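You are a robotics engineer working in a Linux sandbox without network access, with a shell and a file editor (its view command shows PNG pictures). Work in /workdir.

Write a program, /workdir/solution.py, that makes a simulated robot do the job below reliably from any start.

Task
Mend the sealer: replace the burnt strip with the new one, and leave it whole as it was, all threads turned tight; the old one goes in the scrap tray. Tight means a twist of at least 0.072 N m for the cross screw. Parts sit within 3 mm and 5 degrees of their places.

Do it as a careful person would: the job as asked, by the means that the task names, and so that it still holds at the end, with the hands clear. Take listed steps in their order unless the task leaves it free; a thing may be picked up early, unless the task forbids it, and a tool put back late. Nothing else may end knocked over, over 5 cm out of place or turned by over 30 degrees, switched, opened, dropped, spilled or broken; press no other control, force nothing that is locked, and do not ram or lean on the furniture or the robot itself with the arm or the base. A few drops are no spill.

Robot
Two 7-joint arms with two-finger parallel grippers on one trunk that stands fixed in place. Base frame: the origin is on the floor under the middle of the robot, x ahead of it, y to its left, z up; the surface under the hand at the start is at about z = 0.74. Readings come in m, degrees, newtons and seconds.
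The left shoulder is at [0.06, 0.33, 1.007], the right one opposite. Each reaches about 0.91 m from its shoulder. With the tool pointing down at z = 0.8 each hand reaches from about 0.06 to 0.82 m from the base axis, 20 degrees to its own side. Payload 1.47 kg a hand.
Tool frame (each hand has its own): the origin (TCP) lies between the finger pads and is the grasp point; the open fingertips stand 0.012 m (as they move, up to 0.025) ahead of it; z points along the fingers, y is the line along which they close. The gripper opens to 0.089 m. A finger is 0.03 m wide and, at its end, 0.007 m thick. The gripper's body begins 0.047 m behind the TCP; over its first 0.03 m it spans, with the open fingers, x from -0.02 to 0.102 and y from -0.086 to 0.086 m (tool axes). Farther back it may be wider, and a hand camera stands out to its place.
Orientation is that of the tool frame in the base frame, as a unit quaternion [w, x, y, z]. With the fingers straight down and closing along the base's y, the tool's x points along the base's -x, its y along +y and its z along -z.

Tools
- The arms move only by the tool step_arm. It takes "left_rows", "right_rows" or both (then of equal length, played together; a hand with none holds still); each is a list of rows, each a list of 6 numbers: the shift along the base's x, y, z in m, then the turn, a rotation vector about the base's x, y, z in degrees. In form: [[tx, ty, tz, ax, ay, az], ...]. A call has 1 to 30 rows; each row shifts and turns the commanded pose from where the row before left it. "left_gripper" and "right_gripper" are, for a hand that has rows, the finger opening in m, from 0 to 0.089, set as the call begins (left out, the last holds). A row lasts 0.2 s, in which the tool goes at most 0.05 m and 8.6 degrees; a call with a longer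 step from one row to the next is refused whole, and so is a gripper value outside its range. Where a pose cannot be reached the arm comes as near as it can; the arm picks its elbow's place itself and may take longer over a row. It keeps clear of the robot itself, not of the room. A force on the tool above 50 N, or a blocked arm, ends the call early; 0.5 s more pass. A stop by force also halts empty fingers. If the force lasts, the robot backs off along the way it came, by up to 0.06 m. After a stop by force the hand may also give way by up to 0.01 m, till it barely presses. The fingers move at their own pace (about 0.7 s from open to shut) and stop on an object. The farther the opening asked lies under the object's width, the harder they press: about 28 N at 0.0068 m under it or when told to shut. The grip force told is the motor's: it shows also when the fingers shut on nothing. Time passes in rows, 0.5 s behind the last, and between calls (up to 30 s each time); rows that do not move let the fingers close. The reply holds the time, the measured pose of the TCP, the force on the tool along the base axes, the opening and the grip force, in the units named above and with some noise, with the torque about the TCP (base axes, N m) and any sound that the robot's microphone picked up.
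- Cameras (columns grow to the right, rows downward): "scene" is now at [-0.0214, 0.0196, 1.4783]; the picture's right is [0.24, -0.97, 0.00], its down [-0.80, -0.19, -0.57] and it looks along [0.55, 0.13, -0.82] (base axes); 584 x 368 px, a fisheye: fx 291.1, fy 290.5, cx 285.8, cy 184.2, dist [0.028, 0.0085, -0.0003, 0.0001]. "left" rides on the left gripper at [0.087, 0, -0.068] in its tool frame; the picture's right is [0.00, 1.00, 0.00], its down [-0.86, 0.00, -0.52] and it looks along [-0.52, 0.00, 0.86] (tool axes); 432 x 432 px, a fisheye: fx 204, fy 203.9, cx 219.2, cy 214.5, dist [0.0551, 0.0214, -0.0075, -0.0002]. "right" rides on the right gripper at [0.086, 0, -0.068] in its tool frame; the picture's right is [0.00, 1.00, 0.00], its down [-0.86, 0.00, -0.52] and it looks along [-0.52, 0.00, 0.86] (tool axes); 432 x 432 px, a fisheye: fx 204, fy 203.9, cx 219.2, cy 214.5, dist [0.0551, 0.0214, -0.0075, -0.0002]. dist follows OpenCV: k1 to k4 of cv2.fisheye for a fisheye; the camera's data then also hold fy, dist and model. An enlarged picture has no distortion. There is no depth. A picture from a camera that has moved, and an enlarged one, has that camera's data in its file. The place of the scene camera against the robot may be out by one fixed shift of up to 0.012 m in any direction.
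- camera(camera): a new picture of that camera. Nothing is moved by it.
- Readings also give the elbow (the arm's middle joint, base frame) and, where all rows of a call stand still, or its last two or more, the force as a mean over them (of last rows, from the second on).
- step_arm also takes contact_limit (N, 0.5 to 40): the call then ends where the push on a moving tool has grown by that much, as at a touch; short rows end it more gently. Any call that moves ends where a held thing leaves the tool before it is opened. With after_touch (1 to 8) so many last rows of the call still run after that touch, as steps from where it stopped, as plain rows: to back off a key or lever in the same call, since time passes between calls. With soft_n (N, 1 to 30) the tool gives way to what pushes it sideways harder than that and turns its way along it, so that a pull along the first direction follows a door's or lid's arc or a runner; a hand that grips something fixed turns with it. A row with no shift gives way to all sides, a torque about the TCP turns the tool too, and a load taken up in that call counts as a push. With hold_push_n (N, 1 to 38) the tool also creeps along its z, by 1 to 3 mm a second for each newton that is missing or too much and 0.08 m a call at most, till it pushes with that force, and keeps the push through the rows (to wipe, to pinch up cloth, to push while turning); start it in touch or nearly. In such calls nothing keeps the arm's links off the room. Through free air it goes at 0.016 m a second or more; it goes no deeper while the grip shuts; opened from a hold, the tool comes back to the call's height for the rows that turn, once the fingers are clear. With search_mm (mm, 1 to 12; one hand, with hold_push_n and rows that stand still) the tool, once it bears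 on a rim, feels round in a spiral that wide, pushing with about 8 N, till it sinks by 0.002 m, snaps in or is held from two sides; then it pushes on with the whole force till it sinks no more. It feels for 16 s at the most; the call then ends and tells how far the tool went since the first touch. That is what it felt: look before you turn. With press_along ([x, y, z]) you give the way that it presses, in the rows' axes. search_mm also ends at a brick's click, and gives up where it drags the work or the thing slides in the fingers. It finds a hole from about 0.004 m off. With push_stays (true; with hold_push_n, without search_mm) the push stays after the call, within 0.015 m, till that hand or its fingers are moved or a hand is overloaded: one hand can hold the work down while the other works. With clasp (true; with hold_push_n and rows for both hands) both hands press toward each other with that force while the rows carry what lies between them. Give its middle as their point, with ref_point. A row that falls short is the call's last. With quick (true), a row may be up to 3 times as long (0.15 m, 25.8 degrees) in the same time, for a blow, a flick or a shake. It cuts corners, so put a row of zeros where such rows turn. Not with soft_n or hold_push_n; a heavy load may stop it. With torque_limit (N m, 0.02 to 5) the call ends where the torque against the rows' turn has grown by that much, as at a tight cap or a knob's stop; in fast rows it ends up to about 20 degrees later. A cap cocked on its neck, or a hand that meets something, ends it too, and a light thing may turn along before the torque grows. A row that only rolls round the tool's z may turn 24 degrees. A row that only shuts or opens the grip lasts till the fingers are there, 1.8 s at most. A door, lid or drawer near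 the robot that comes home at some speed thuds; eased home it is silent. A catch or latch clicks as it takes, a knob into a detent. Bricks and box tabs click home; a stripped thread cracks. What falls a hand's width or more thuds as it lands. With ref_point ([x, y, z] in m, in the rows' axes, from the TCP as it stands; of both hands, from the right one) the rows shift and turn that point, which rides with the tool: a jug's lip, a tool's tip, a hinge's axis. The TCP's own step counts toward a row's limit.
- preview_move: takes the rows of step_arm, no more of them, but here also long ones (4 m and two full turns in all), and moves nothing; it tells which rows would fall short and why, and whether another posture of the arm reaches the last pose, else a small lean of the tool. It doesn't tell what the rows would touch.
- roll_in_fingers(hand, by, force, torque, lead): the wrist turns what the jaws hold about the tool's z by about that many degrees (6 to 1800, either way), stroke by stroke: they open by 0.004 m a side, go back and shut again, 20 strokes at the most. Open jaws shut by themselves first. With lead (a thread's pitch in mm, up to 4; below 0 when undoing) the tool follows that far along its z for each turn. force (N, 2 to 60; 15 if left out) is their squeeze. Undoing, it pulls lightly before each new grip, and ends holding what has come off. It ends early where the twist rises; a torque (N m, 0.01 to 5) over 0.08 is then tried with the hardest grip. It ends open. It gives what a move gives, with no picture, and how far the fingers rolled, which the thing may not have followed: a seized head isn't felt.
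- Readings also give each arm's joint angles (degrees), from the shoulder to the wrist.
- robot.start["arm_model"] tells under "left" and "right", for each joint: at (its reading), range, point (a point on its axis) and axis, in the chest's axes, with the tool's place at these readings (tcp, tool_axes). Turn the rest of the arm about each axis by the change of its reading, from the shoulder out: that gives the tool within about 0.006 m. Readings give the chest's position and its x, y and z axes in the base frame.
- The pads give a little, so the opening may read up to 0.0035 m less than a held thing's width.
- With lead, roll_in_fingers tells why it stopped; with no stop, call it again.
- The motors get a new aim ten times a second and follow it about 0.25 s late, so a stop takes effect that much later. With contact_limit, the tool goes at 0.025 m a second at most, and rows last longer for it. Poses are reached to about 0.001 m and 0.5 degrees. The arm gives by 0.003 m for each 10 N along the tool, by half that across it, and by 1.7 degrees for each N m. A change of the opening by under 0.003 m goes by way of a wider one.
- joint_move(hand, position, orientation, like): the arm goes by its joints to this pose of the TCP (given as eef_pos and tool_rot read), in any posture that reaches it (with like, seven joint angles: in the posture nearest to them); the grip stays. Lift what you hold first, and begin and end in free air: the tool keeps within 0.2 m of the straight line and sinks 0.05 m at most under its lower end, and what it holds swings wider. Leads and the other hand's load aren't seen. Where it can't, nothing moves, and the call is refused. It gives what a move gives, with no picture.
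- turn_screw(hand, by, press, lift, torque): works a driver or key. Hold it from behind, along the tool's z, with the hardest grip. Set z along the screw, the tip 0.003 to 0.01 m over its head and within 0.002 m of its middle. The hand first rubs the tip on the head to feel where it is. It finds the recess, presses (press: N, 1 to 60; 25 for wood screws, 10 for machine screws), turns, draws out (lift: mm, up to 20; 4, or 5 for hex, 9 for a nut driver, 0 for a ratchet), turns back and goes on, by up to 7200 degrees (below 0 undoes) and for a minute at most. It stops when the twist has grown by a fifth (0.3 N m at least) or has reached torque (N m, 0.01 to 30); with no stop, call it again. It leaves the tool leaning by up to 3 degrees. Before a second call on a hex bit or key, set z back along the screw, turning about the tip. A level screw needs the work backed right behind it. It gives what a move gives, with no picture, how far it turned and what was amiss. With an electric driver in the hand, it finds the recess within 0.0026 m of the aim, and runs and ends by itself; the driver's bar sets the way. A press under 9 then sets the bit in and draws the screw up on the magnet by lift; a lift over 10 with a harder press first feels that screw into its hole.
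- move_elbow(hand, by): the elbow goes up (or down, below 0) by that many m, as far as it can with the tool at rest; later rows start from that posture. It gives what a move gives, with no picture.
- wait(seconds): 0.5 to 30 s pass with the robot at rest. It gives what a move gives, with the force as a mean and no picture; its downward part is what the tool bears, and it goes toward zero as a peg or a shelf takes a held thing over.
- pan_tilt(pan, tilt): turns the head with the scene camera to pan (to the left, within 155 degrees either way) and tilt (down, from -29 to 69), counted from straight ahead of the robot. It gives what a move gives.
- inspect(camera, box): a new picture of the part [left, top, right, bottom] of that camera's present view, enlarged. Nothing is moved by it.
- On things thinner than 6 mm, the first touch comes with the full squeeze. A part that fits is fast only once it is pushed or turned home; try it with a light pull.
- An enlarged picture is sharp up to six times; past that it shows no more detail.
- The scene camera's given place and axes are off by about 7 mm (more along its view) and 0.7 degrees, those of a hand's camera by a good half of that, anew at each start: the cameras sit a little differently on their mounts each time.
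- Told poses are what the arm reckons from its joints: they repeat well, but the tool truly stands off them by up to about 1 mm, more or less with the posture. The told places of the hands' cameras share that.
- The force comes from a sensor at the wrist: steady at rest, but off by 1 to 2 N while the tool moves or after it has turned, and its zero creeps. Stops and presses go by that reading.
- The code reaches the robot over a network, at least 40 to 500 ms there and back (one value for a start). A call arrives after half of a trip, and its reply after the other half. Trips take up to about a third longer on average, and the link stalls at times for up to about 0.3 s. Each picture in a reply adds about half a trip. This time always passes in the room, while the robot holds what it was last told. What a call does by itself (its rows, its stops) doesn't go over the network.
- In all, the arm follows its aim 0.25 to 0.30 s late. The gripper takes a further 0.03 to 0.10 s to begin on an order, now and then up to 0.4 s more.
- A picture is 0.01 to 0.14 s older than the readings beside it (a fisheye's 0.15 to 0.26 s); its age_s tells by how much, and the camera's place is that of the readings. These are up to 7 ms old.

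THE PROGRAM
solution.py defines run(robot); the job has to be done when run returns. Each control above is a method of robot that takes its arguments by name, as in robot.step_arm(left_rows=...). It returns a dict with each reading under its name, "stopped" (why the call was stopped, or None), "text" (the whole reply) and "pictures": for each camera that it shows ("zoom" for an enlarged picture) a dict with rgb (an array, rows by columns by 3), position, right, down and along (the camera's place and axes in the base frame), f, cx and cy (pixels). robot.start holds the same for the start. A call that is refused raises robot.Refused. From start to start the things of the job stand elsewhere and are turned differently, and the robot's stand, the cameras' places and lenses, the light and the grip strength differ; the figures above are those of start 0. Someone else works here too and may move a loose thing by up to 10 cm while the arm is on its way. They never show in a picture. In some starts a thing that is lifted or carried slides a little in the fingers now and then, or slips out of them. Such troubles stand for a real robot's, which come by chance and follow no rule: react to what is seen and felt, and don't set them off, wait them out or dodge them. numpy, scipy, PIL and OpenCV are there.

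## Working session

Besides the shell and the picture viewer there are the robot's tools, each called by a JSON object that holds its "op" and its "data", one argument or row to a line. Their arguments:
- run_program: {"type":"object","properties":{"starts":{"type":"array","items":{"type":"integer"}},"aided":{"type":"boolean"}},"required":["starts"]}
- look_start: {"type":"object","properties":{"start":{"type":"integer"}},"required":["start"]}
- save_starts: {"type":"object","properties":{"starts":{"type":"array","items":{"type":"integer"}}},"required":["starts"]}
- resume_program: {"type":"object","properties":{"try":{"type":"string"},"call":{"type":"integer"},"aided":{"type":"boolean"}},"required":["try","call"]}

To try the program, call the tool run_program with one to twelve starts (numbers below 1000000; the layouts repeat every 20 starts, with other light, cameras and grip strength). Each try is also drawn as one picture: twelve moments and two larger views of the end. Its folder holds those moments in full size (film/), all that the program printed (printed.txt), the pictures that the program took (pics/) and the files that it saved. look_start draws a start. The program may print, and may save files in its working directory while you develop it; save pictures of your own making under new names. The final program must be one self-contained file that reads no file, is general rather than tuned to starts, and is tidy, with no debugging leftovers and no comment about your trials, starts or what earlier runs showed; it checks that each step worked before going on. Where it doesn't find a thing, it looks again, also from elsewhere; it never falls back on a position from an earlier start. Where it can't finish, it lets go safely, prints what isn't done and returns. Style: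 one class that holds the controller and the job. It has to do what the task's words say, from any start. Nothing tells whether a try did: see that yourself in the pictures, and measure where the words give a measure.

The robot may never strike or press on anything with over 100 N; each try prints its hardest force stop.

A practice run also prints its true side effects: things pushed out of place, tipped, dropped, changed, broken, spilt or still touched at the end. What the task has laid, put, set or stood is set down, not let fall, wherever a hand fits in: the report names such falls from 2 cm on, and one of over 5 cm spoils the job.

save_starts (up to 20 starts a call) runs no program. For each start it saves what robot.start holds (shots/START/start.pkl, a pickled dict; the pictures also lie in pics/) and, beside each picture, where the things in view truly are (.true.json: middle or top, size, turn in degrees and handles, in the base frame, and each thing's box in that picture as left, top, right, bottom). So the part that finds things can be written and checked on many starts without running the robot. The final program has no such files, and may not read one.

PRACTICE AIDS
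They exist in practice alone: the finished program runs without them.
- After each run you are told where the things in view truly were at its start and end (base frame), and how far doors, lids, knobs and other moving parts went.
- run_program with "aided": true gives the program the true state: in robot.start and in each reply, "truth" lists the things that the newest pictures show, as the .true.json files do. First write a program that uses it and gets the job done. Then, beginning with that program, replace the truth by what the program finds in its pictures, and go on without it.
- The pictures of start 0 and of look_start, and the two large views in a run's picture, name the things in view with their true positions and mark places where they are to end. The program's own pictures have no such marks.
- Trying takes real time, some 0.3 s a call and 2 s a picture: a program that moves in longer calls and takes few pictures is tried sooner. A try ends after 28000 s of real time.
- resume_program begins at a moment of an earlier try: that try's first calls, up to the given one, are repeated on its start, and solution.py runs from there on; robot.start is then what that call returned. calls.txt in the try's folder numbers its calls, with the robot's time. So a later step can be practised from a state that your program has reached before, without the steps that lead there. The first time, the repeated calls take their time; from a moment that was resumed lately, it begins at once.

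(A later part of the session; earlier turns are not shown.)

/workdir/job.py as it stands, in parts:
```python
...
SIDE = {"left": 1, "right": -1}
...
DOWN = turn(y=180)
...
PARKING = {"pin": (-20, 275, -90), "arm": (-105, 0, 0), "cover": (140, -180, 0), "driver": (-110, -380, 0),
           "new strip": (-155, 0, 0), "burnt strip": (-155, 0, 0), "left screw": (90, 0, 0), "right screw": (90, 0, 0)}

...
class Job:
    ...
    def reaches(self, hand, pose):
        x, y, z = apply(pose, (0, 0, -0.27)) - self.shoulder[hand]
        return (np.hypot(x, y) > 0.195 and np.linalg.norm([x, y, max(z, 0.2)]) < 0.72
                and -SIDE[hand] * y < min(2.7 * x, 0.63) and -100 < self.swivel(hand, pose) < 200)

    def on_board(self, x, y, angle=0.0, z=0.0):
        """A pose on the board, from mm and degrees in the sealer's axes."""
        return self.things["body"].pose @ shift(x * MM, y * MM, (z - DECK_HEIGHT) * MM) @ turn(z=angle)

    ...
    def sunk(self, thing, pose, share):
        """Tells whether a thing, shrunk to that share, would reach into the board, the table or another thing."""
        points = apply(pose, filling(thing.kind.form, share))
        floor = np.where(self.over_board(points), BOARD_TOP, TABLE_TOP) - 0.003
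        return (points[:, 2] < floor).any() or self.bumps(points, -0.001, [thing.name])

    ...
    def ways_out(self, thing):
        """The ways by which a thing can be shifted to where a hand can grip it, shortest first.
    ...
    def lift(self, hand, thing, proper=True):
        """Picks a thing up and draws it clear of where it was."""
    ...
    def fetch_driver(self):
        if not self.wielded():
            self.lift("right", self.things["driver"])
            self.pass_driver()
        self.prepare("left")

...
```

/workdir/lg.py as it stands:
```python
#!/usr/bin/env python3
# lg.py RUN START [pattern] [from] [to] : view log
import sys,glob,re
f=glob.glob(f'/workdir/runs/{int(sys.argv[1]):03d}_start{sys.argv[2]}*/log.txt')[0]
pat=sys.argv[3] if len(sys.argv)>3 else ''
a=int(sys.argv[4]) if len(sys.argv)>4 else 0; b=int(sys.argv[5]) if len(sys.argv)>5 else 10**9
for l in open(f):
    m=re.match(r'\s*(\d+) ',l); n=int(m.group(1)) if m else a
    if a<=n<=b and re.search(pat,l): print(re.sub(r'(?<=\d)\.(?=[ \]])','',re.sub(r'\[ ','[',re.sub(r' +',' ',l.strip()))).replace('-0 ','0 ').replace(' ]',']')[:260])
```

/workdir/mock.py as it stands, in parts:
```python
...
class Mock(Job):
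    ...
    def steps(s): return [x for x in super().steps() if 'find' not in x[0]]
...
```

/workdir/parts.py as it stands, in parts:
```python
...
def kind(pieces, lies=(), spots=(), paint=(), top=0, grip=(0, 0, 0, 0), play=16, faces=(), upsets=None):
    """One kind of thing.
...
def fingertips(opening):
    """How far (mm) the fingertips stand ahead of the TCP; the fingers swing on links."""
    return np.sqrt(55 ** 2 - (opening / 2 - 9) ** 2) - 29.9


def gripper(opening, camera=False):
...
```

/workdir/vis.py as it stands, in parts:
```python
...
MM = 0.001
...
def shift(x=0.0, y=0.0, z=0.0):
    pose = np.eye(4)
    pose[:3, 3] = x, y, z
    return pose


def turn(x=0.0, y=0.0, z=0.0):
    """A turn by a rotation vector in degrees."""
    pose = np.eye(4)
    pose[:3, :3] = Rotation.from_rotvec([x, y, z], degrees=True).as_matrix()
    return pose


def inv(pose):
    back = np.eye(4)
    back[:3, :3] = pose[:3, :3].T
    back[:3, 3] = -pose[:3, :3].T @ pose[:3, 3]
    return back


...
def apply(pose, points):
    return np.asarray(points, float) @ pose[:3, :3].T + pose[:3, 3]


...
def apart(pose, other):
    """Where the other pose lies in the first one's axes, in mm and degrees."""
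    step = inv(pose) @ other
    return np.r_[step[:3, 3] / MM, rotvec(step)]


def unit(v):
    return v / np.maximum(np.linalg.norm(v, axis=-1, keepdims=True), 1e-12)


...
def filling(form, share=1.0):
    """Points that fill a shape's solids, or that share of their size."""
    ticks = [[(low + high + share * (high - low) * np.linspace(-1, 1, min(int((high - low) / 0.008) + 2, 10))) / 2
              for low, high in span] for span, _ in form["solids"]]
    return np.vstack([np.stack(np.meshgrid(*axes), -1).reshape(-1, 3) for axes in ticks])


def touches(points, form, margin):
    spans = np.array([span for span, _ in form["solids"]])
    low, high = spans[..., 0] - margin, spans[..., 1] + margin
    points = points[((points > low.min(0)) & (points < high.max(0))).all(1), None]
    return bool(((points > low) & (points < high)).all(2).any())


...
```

View /tmp/o.png

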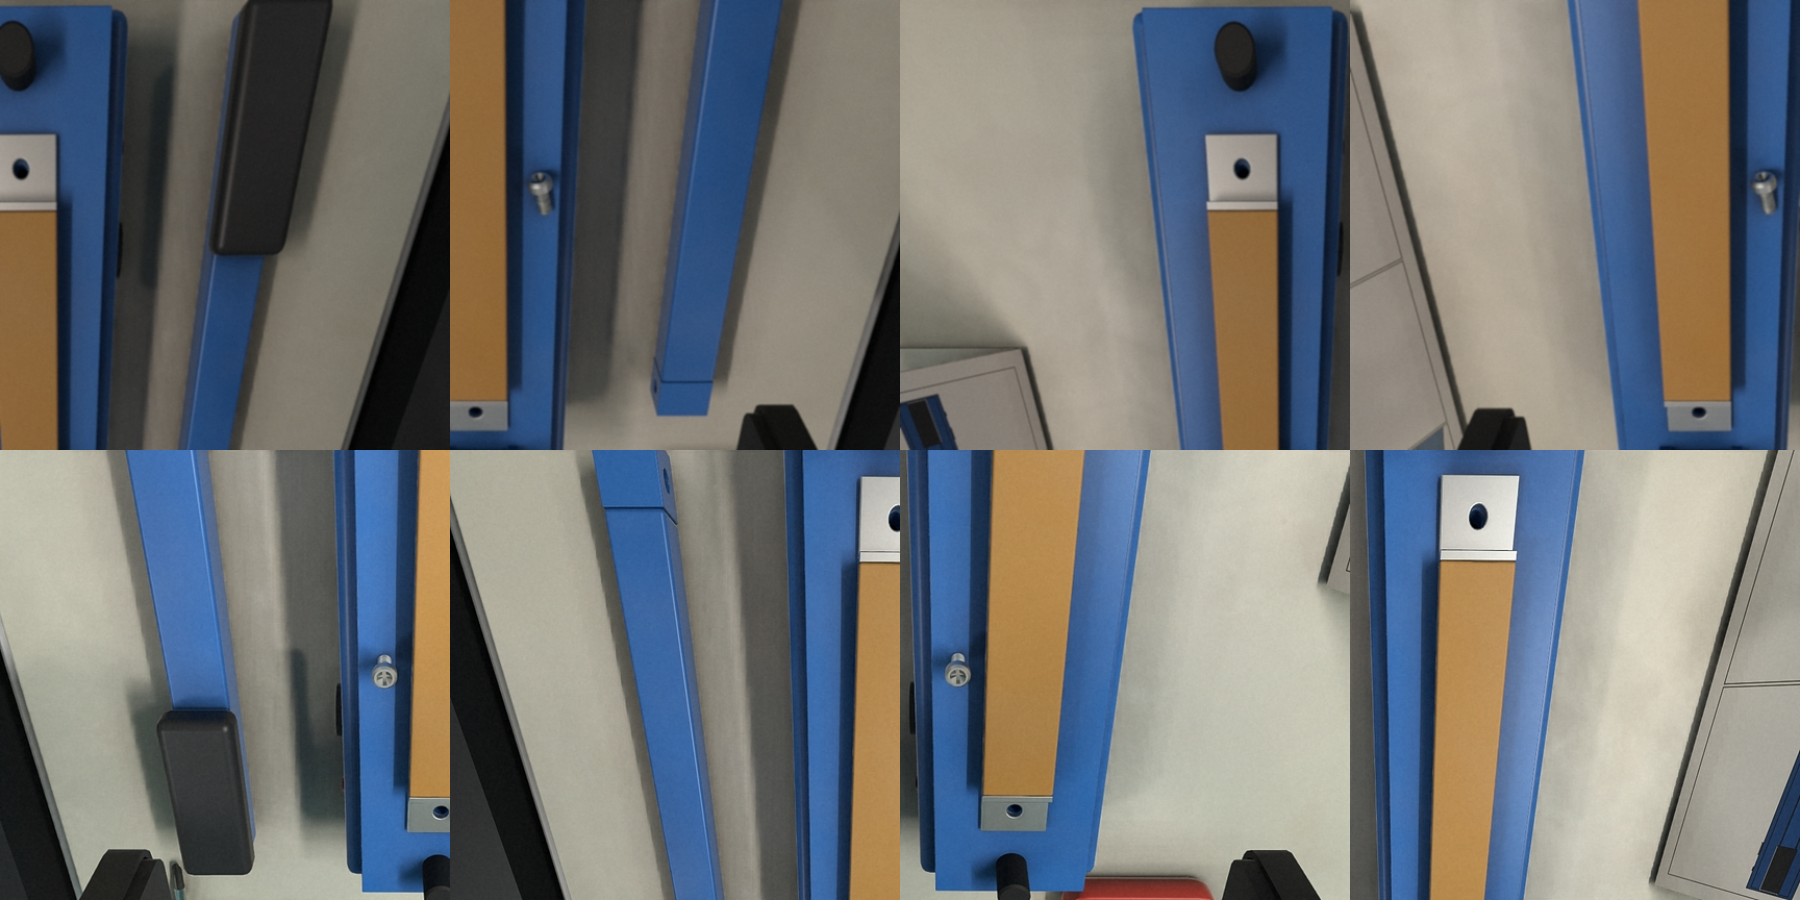

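```bash
cd /workdir && n=$(./lg.py 36 161 '50 N' | head -1 | awk '{print $1}'); ./lg.py 36 161 '' $((n-8)) $((n+12)) | cut -c1-250 2>/dev/null; grep -h "SLIP" runs/036*/log.txt | cut -c1-120
```

```text
/workdir/runs/036_start161
398 1007 step_ l 1 [479.1 86.3 968.8] [0.3 -0.3 90.2] F [-0.1, 0.1, -0.9] w 29.2
399 1009 step_ l 5 [401.9 193.8 1010.1] [0.1 0.3 90.3] F [-0.1, 0.0, -1.3] w 29.2
403 1010 fit76 body 0.85 moved [0.28 -0.3 0 0 0 0] at [400.91 80.16 814 0 0 0.11]
403 1010 fit77 left screw 0.66 moved [-0.16 -0.05 0.23 0 0 0] at [-0.16 117.95 5.68 0 0 0]
403 1010 HEIGHT left screw 2.7 threaded False
403 1010 truth cross screw [1 118 4] yaw 96.0 tilt 0 z [-4 12]
403 1010 truth cross screw [1 -118 4] yaw 166.0 tilt 0 z [-4 12]
404 1013 step_ l 3 [401.9 194.1 1000.6] [0.3 0.4 90.2] F [0.1, 0.0, -0.9] w 29.2
405 1016 step_ l 8 [401.2 193.8 986.1] [-0.1 0 90.3] F [-0.1, 0.2, -0.8] w 29.2
406 1031 turn_ l 0 [398.1 202.4 973.9] [4.1 1.4 -177.4] F [0.5, -0.1, 0.3] w 29.2 [-16, -28, 34, 138, 15, 64, 10] stops so far: 1, the hardest at 50 N | stopped: the force on the tool passed its limit at 50 N (the readings are from after the stop); t
406 1031 turn {'stopped': 'the force on the tool passed its limit at 50 N (the readings are from after the stop); the commanded pose is now the measured one', 'time_s': 1031.0, 'stops so far': '1, the hardest at 50 N', 'turned': -34.0}
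407 1033 step_ l 8 [396.5 202 1003.5] [4.1 1.4 -177.4] F [-0.1, 0.0, -0.7] w 29.2 stops so far: 1, the hardest at 50 N
408 1036 step_ l 9 [482.6 86.4 983.7] [-0.7 0.1 120.4] F [-0.3, 0.2, -0.8] w 29.2 stops so far: 1, the hardest at 50 N
409 1038 step_ l 6 [481.8 85.6 953.9] [-0.4 -0.4 120.5] F [0.3, -0.3, -0.7] w 29.2 stops so far: 1, the hardest at 50 N
410 1042 step_ l 23 [481.8 85.8 908.8] [-0.3 -0.4 120.5] F [0.3, 0.2, 0.1] w 29.2 [-6, 9, 38, 119, -7, 54, -24] stops so far: 1, the hardest at 50 N | stopped in row 14 (left hand): TOUCH;
411 1043 step_ l 4 [482.6 85.8 958.8] [0.1 0 120.7] F [0.1, 0.3, -1.1] w 29.2 stops so far: 1, the hardest at 50 N
415 1044 fit78 driver H 0.95 moved [-0.45 0.08 0.17 -0.03 0 -1.32] at [81.66 5.18 140.23 -48.46 -91.42 88.9]
415 1044 DRIVER True tip [-7.7 0.7 156.7] lean [-3.5 0.3] w 29.2
415 1044 truth cross screwdriver [77 5 90] yaw 165.0 tilt 86 z [-14 194]
416 1047 step_ l 1 [482.3 85.8 968.8] [0.1 0 120.7] F [0.0, 0.0, -1.1] w 29.2 stops so far: 1, the hardest at 50 N
417 1049 step_ l 5 [405.4 192.7 1009.6] [0.1 0.3 120.2] F [-0.1, 0.2, -1.1] w 29.2 stops so far: 1, the hardest at 50 N
 584   1247 SLIP right screw induced [ -43.92 -223.87   44.9     0.      0.24   -0.15]
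 209    329 SLIP driver real [-110.63 -285.53   51.83   -3.18   -0.46  -76.43]
 640   1589 SLIP driver real [ 79.94   7.62 133.42 -66.45 -70.31  75.89]
 508   1367 SLIP driver real [ 80.56   9.1  156.31 -68.12 -69.34  68.65]
 875   1802 SLIP left screw induced [-17.65  -7.68  61.3   -0.    -0.    -0.  ]
 901   1701 SLIP left screw induced [-20.08 -21.36  62.1   -0.     0.08   0.13]
 210    279 SLIP driver real [-108.36 -306.01   53.62   -3.13    0.14  -77.72]
 837   1566 SLIP cover real [ 128.11 -151.33   56.55    0.24    0.24    0.38]Traceback (most recent call last):
  File "/workdir/./lg.py", line 9, in <module>
    if a<=n<=b and re.search(pat,l): print(re.sub(r'(?<=\d)\.(?=[ \]])','',re.sub(r'\[ ','[',re.sub(r' +',' ',l.strip()))).replace('-0 ','0 ').replace(' ]',']')[:260])
                                     ~~~~~^^^^^^^^^^^^^^^^^^^^^^^^^^^^^^^^^^^^^^^^^^^^^^^^^^^^^^^^^^^^^^^^^^^^^^^^^^^^^^^^^^^^^^^^^^^^^^^^^^^^^^^^^^^^^^^^^^^^^^^^^^^^^
BrokenPipeError: [Errno 32] Broken pipe
```

```bash
cd /workdir && n=$(./lg.py 36 166 'SLIP' | head -1 | awk '{print $1}'); ./lg.py 36 166 '' $((n-6)) $((n+200)) | grep -v "fit.*0\.[0-4]. moved" | cut -c1-170 | head -40
```

```text
/workdir/runs/036_start166
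634 1571 step_ l 11 [538.2 -14.4 943.7] [-0.2 69.2 165.9] F [0.0, 0.0, -0.1] w 66.4
635 1572 step_ l 1 [538.1 -14.5 943.8] [-0.5 69.1 166.2] F [0.2, -0.4, 1.3] w 29.1
636 1574 step_ r 1 [538 -56.4 924.8] [35.5 -35.4 84.9] F [0.3, 0.2, 0.3] w 56.8
637 1576 step_ r 7 [538 -128 995] [35.4 -35.4 84.9] F [0.5, 0.3, 0.1] w 56.8
638 1579 step_ r 7 [468.5 -249.6 950.5] [-0.3 -0.1 89.8] F [0.2, 0.2, 0.2] w 56.8
639 1585 step_ r 26 [330.1 -499.4 1048.9] [0.3 0.1 -90.1] F [0.1, 0.2, 0.3] w 56.8 [15, -40, -34, 131, -21, 84, -100]
640 1589 SLIP driver real [79.94 7.62 133.42 -66.45 -70.31 75.89]
640 1589 step_ l 15 [533.3 39 953.2] [0.1 3.7 95.3] F [-0.6, 0.1, 0.0] w 0.0 [43, 18, -14, 97, 8, 67, -59] stopped in row 15 (left hand): the held thing left the tool; th
640 1589 TROUBLE the driver slipped out of the fingers
641 1590 step_ r 1 [329.8 -499.1 1049.9] [0.1 0.1 -90.2] F [0.2, 0.0, 0.2] w 56.8
642 1592 step_ l 2 [533.2 39.3 992.5] [-0.3 0.1 90] F [-1.0, 0.3, -0.2] w 0.0
643 1594 step_ l 1 [533.2 39.3 992.2] [-0.3 0.3 90] F [-0.6, 0.3, -0.5] w 70.0
646 1595 fit111 driver 0.59 moved [2.01 5.94 0.39 0 0.07 -1.03] at [61.5 109.24 -46.8 -0.29 -5.77 174.08]
649 1595 fit112 driver 0.78 moved [-0.39 -0.32 -0.02 0 -0.03 0.48] at [61.91 109.52 -46.8 -0.27 -5.79 174.56]
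649 1595 SPOT driver left [61.91 109.52 -46.8 -0.27 -5.79 174.56]
649 1595 truth cross screwdriver [54 59 -47] yaw -98.0 tilt 65 z [-73 -21]
649 1595 TROUBLE the driver lies out of reach
649 1595 END real 2531
```

```bash
cd /workdir && cat mock.py
```

```text
"""Offline check of the control flow: perfect arms, no physics, fits return what is believed."""
import pickle, sys, time, traceback
src = ''.join(open(f'/workdir/{n}.py').read() for n in ('head', 'vis', 'parts', 'job')); exec(compile(src, 'SOL', 'exec'))
np.set_printoptions(precision=1, suppress=True, linewidth=200)
class Robot:
    class Refused(Exception): pass
    def __init__(s, n): s.start = pickle.load(open(f'/workdir/shots/{n}/start.pkl', 'rb'))
class Mock(Job):
    def __init__(s, n, B):
        super().__init__(Robot(n)); s.T = dict(s.tool); s.w = {h: 89 for h in SIDE}; s.rows = 0; s.true = {}; s.width = 0; s.verbose = False
        body = s.things['body']; body.pose = s.anchor = shift(B[0] * MM, B[1] * MM, .814); s.correction = {h: np.zeros(6) for h in SIDE}
        for name in set(PLACES) - {'new strip'}: s.things[name].pose = s.things[name].rested = body.pose @ PLACES[name]
        s.things['fixtures'].pose = body.pose
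        for name, at, lie in (('new strip', (-130, 270), 1), ('tray', (78, -335), 0), ('driver', (-141, -349), 0), ('left holder', (-61, -260), 0), ('right holder', (-61, -305), 0)):
            s.things[name].pose = s.on_board(*at) @ KINDS[name].lies[lie]
        s.driver_home = s.things['driver'].pose
    def call(s, control, **k):
        r = dict(stopped=None, turned=0)
        for h in SIDE:
            for row in k.get(h + '_rows', ()):
                assert np.linalg.norm(row[:3]) <= .05 and np.linalg.norm(row[3:]) <= 8.6, row
                p = s.T[h][:3, 3] + row[:3]; s.T[h] = turn(*row[3:]) @ s.T[h]; s.T[h][:3, 3] = p; s.rows += 1
            if h + '_gripper' in k:
                assert 0 <= k[h + '_gripper'] <= .089; s.w[h] = k[h + '_gripper'] / MM or s.width
            r.update({h + '_eef_pos': s.T[h][:3, 3].copy(), h + '_tool_rot': np.roll(Rotation.from_matrix(s.T[h][:3, :3]).as_quat(), 1), h + '_opening': s.w[h] * MM,
                      h + '_joint angles': [*POSTURE[:6], POSTURE[6] + s.swivel(h, s.T[h])]})
        if control == 'turn_screw':
            r.update(turned=k['by'] if k['by'] < 0 else 10, stopped=None if k['by'] < 0 else 'the twist has grown')
            s.screw.pose = s.things['body'].pose @ PLACES[s.screw.name] @ shift(z=THREAD * (k['by'] < 0))
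        s.note(r); return r
    def drive(s, screw, *a): s.screw = screw; return super().drive(screw, *a)
    def glide(s, hand, goal, pace=.03, touch=None, exact=True):
        who = sys._getframe(1).f_code.co_name
        if who == 'sight_driver' and touch: super().glide(hand, raised(goal, .045)); return True
        if who == 'feel_in' and pace < .002 and s.stuck: s.stuck -= 1; super().glide(hand, raised(goal, .008)); return True
        super().glide(hand, goal, pace, touch, exact); return who == 'place' and pace == .001
    stuck = 0
    def reach_for(s, hand, thing, grip, by_feel):
        s.width = s.top_face(thing, thing.pose)[1]
        if s.verbose: print('   reach', hand, thing.name, apart(s.things['body'].pose, thing.pose), s.width)
        super().reach_for(hand, thing, grip, by_feel)
    def hand_over(s, thing, grip, width):
        s.width = width; super().hand_over(thing, grip, width)
        if s.verbose: print('   over', thing.name, thing.hand, thing.grip[:3, 2], thing.grip[:3, 3] * 1000, width)
    def shove(s, hand, thing, start, way, pressing):
        up = abs(thing.pose[2, 2 if 'screw' in thing.name else 1]) > .7 or thing.name == 'arm' and .5 < thing.pose[2, 2] < .9
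        s.width = 0; s.true[thing.name] = shift(*thing.pose[:2, 3] + way[:2], BOARD_TOP) @ KINDS[thing.name].lies[0] if up else shift(*(way / 1.7 if pressing else way - .007 * unit(way))) @ thing.pose
        if s.verbose: print('   shove', hand, thing.name, way * 1000, apart(s.things['body'].pose, start @ DOWN), pressing)
        super().shove(hand, thing, start, way, pressing)
    def snap(s, *a): s.settled = True; return None
    def match(s, thing, views, doubt, span): return thing.pose, .95
    def spot(s, thing, hand, point): thing.pose = s.true[thing.name]; return True
    def release(s, hand, thing, pose):
        super().release(hand, thing, pose)
        if s.verbose: print('   released', hand, thing.name, apart(s.things['body'].pose, pose))
    def steps(s): return [x for x in super().steps() if 'find' not in x[0]]
if __name__ == '__main__':
    for B in ():
        m = Mock(0, B); t = time.time(); m.run(); print(B, m.rows * .2, 's of rows', round(time.time() - t), 's')
    def case(upto, name, pose, then, B=(402, 30)):
        m = Mock(0, B)
        for title, step in m.steps()[:upto]: step()
        m.verbose = True; t = m.things[name]; t.rested = t.pose; t.pose = m.on_board(*pose[:3]) @ pose[3](t.kind); print(name, pose[:3]); t0 = time.time()
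        try: then(m)
        except Exception: traceback.print_exc(limit=-3)
        print('   ', round(time.time() - t0, 1), 's')
    up = lambda k: k.lies[0]
    case(2, 'arm', (-74, 0, 0, up), lambda m: m.install('left', 'arm'))
    case(2, 'arm', (-105, 0, 5, lambda k: k.upsets[0]), lambda m: m.install('left', 'arm'))
    case(2, 'arm', (-105, 0, 5, lambda k: k.upsets[2]), lambda m: m.install('left', 'arm'))
    case(2, 'arm', (-105, 0, 5, lambda k: k.upsets[1]), lambda m: m.install('left', 'arm'))
    case(2, 'pin', (-82, 152, 5, lambda k: k.upsets[0]), lambda m: m.install('left', 'pin'))
    case(2, 'pin', (-53, 100, 0, up), lambda m: m.install('left', 'pin'))
    case(9, 'new strip', (-51, 112, 0, up), lambda m: m.install('left', 'new strip'))
    case(2, 'driver', (60, 0, 0, up), lambda m: m.fetch_driver())
    case(9, 'new strip', (-66, 0, 0, up), lambda m: m.install('left', 'new strip'))
    case(9, 'cover', (57, 0, 0, lambda k: k.upsets[2]), lambda m: m.install('right', 'cover'))
    case(5, 'left screw', (-70, -200, 100, up), lambda m: m.take_out('left screw'))
    case(5, 'left screw', (-52, 100, 200, up), lambda m: m.install('right', 'left screw'))
    case(5, 'left screw', (-70, -200, 0, lambda k: k.upsets[0]), lambda m: m.take_out('left screw'))
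    def stuck(m): m.stuck = 40; print(m.attempt('x', lambda: m.install('right', 'cover')))
    case(10, 'cover', (92, 0, 0, up), stuck)
```

```bash
cd /workdir && nproc && cat > mc.py <<'EOF'
"""Random landing poses: does the planning find a way?"""
import sys,random
from mock import *
from multiprocessing import Pool
import copy, io, contextlib
CFG={'driver':(2,[((80,10),(45,110)),((-110,-290),(50,70)),((0,-200),(120,60))],lambda m:m.fetch_driver()),
     'cover':(9,[((100,-120),(70,90)),((50,0),(40,60))],lambda m:m.lift('right',m.things['cover'])),
     'new strip':(9,[((-100,200),(70,90)),((-60,50),(40,60))],lambda m:m.lift('left',m.things['new strip'])),
     'burnt strip':(8,[((60,-200),(50,110))],lambda m:m.lift('right',m.things['burnt strip'])),
     'arm':(1,[((-85,0),(35,30))],lambda m:m.lift('left',m.things['arm'])),
     'pin':(1,[((-60,210),(35,70))],lambda m:m.lift('left',m.things['pin'])),
     'left screw':(5,[((-50,-220),(35,70)),((-55,0),(25,150))],lambda m:m.lift('right',m.things['left screw']))}
BS=[(402,-20),(402,30),(402,80),(402,130),(452,30),(452,80),(502,-20)]
def one(a):
    name,seed=a; r=random.Random(seed); upto,areas,then=CFG[name]; B=r.choice(BS); m=Mock(0,B)
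    for title,step in m.steps()[:upto]: step()
    t=m.things[name]; t.rested=t.pose
    for _ in range(200):
        (x,y),(dx,dy)=r.choice(areas); yaw=r.uniform(-180,180) if name in('driver','pin','left screw') else r.uniform(-12,12)
        if name=='driver' and r.random()<.5: yaw=r.choice((0,180))+r.uniform(-12,12)
        p=(round(x+r.uniform(-dx,dx)),round(y+r.uniform(-dy,dy)),round(yaw)); pose=m.on_board(*p)@t.kind.lies[0]
        if not m.sunk(t,pose,1.0): break
    t.pose=pose; m.verbose=True; out=io.StringIO(); t0=time.time()
    with contextlib.redirect_stdout(out):
        try: then(m); e=None
        except Exception as x: e=repr(x)
    return B,p,e,out.getvalue().count('shove'),out.getvalue().count('reach'),round(time.time()-t0)
if __name__=='__main__':
    for name in sys.argv[2:]:
        R=Pool(4).map(one,[(name,k) for k in range(int(sys.argv[1]))])
        print(name,'failed',sum(bool(r[2]) for r in R),'shoved',sum(r[3]>0 for r in R),'of',len(R),'max t',max(r[5] for r in R))
        for r in R:
            if r[2]: print('  ',r)
EOF
time OMP_NUM_THREADS=1 timeout 550 python3 mc.py 120 driver
```

```text
2
driver failed 3 shoved 28 of 120 max t 4
   ((402, 30), (-59, -156, 8), "RuntimeError('the driver lies out of reach')", 0, 0, 0)
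   ((402, -20), (66, -16, 171), "RuntimeError('the driver lies out of reach')", 0, 0, 1)
   ((402, 30), (67, -158, -7), "RuntimeError('the driver lies out of reach')", 0, 0, 0)
real	1m9.855s
user	2m16.823s
sys	0m0.539s
```

```bash
cd /workdir && cat > /tmp/a.py <<'EOF'
import sys; sys.path.insert(0,'/workdir')
from mock import *
for B,p in (((452,30),(61.9,109.5,174.6)),((402,30),(-59,-156,8)),((402,-20),(66,-16,171)),((402,30),(67,-158,-7))):
    m=Mock(0,B)
    for title,step in m.steps()[:2]: step()
    t=m.things['driver']; t.rested=t.pose; t.pose=m.on_board(*p)@t.kind.lies[0]
    print(p,'sunk',m.sunk(t,t.pose,.6),m.sunk(t,t.pose,1.),'ways',[np.round(w*1000) for w in m.ways_out(t)])
    points=apply(t.pose,filling(t.kind.form)); middle=points.mean(0); print(' middle',apart(m.things['body'].pose,shift(*middle))[:3])
    top = np.r_[middle[:2], points[np.linalg.norm((points - middle)[:, :2], axis=1) < 0.025, 2].max()]; print(' top',apart(m.things['body'].pose,shift(*top))[:3])
EOF
python3 /tmp/a.py; sed -n 150,183p vis.py
```

```text
(61.9, 109.5, 174.6) sunk False False ways [array([40., -4.,  0.]), array([ 11., 112.,   0.])]
 middle [ 60.9  99.4 -47.5]
 top [ 60.9  99.4 -29.9]
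(-59, -156, 8) sunk False False ways []
 middle [ -60.4 -146.   -47.5]
 top [ -60.4 -146.   -29.9]
(66, -16, 171) sunk False False ways [array([40., -6.,  0.]), array([ 28., 174.,   0.])]
 middle [ 64.4 -26.  -47.5]
 top [ 64.4 -26.  -29.9]
(67, -158, -7) sunk False False ways [array([ 13., 103.,   0.])]
 middle [  68.2 -147.9  -47.5]
 top [  68.2 -147.9  -29.9]


def hidden(points, eye, solids, margin):
    """Which of the points are hidden from the eye by solids that have grown by the margin."""
    rays = eye - points
    rays[np.abs(rays) < 1e-9] = 1e-9
    result = np.zeros(len(points), bool)
    for span, axis in solids:
        low, high = (span[:, 0] - margin - points) / rays, (span[:, 1] + margin - points) / rays
        enter, leave = np.minimum(low, high).max(1), np.maximum(low, high).min(1)
        if axis is not None:
            flat = 1 - EYE[axis]
            p, d = (points - span.mean(1)) * flat, rays * flat
            radius = (span[axis - 1, 1] - span[axis - 1, 0]) / 2 + margin
            a, b = (d * d).sum(1), (p * d).sum(1)
            root = np.sqrt(np.maximum(b * b - a * ((p * p).sum(1) - radius ** 2), 0))
            enter, leave = np.maximum(enter, (-b - root) / a), np.minimum(leave, (-b + root) / a)
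        result |= np.maximum(enter, 0) < np.minimum(leave, 1)
    return result


def filling(form, share=1.0):
    """Points that fill a shape's solids, or that share of their size."""
    ticks = [[(low + high + share * (high - low) * np.linspace(-1, 1, min(int((high - low) / 0.008) + 2, 10))) / 2
              for low, high in span] for span, _ in form["solids"]]
    return np.vstack([np.stack(np.meshgrid(*axes), -1).reshape(-1, 3) for axes in ticks])


def touches(points, form, margin):
    spans = np.array([span for span, _ in form["solids"]])
    low, high = spans[..., 0] - margin, spans[..., 1] + margin
    points = points[((points > low.min(0)) & (points < high.max(0))).all(1), None]
    return bool(((points > low) & (points < high)).all(2).any())
```

```bash
cd /workdir && cat >> /tmp/a.py <<'EOF'
    fingers=filling(gripper(0,camera=True))
    for way in m.ways_out(t):
        ahead=unit(way); behind = middle + ahead * (((points - middle) @ ahead).min() - 0.013); behind[2]=points[:,2].min()+.003
        for point,stroke in ((behind,way+.007*ahead),(top,1.7*way)):
          for flip in (0,180):
            facing = turn(z=np.degrees(np.arctan2(-ahead[0], ahead[1])) + flip) @ DOWN
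            start = shift(*point) @ facing @ shift(0, 0, -fingertips(0) * MM)
            print('  ',np.round(stroke*1000),flip,[(''.join(h[0] for h in SIDE if m.reaches(h,pose)),[n for n,o in m.things.items() if o.pose is not None and o is not t and touches(apply(inv(o.pose)@pose,fingers),o.kind.form,0)]) for pose in (shift(*stroke*k)@start for k in (0,.5,1))])
EOF
python3 /tmp/a.py
```

```text
(61.9, 109.5, 174.6) sunk False False ways [array([40., -4.,  0.]), array([ 11., 112.,   0.])]
 middle [ 60.9  99.4 -47.5]
 top [ 60.9  99.4 -29.9]
   [47. -4.  0.] 0 [('lr', ['body', 'cover', 'burnt strip']), ('lr', ['body', 'cover']), ('lr', [])]
   [47. -4.  0.] 180 [('lr', ['body', 'cover', 'burnt strip']), ('lr', ['body', 'cover']), ('lr', [])]
   [68. -6.  0.] 0 [('lr', []), ('lr', []), ('lr', ['fixtures'])]
   [68. -6.  0.] 180 [('lr', []), ('lr', []), ('lr', ['fixtures'])]
   [ 11. 118.   0.] 0 [('lr', ['body']), ('lr', ['body']), ('lr', ['body'])]
   [ 11. 118.   0.] 180 [('lr', ['body']), ('lr', ['body']), ('lr', ['body'])]
   [ 18. 190.   0.] 0 [('lr', []), ('l', []), ('l', [])]
   [ 18. 190.   0.] 180 [('lr', []), ('l', []), ('l', ['fixtures'])]
(-59, -156, 8) sunk False False ways []
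 middle [ -60.4 -146.   -47.5]
 top [ -60.4 -146.   -29.9]
(66, -16, 171) sunk False False ways [array([40., -6.,  0.]), array([ 28., 174.,   0.])]
 middle [ 64.4 -26.  -47.5]
 top [ 64.4 -26.  -29.9]
   [46. -7.  0.] 0 [('lr', ['body', 'cover', 'burnt strip']), ('lr', ['body', 'cover']), ('lr', [])]
   [46. -7.  0.] 180 [('lr', ['body', 'cover', 'burnt strip']), ('lr', ['body', 'cover']), ('lr', [])]
   [ 67. -11.   0.] 0 [('lr', []), ('lr', []), ('lr', ['fixtures'])]
   [ 67. -11.   0.] 180 [('lr', []), ('lr', []), ('lr', ['fixtures'])]
   [ 29. 181.   0.] 0 [('lr', ['body']), ('lr', ['body']), ('lr', [])]
   [ 29. 181.   0.] 180 [('lr', ['body']), ('lr', ['body']), ('lr', ['fixtures'])]
   [ 47. 296.   0.] 0 [('lr', []), ('lr', []), ('l', [])]
   [ 47. 296.   0.] 180 [('lr', []), ('lr', ['fixtures']), ('l', ['fixtures'])]
(67, -158, -7) sunk False False ways [array([ 13., 103.,   0.])]
 middle [  68.2 -147.9  -47.5]
 top [  68.2 -147.9  -29.9]
   [ 14. 110.   0.] 0 [('lr', ['tray']), ('lr', ['body']), ('lr', [])]
   [ 14. 110.   0.] 180 [('lr', ['tray']), ('lr', []), ('lr', [])]
   [ 22. 175.   0.] 0 [('lr', []), ('lr', []), ('lr', [])]
   [ 22. 175.   0.] 180 [('lr', []), ('lr', []), ('lr', ['fixtures'])]
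```

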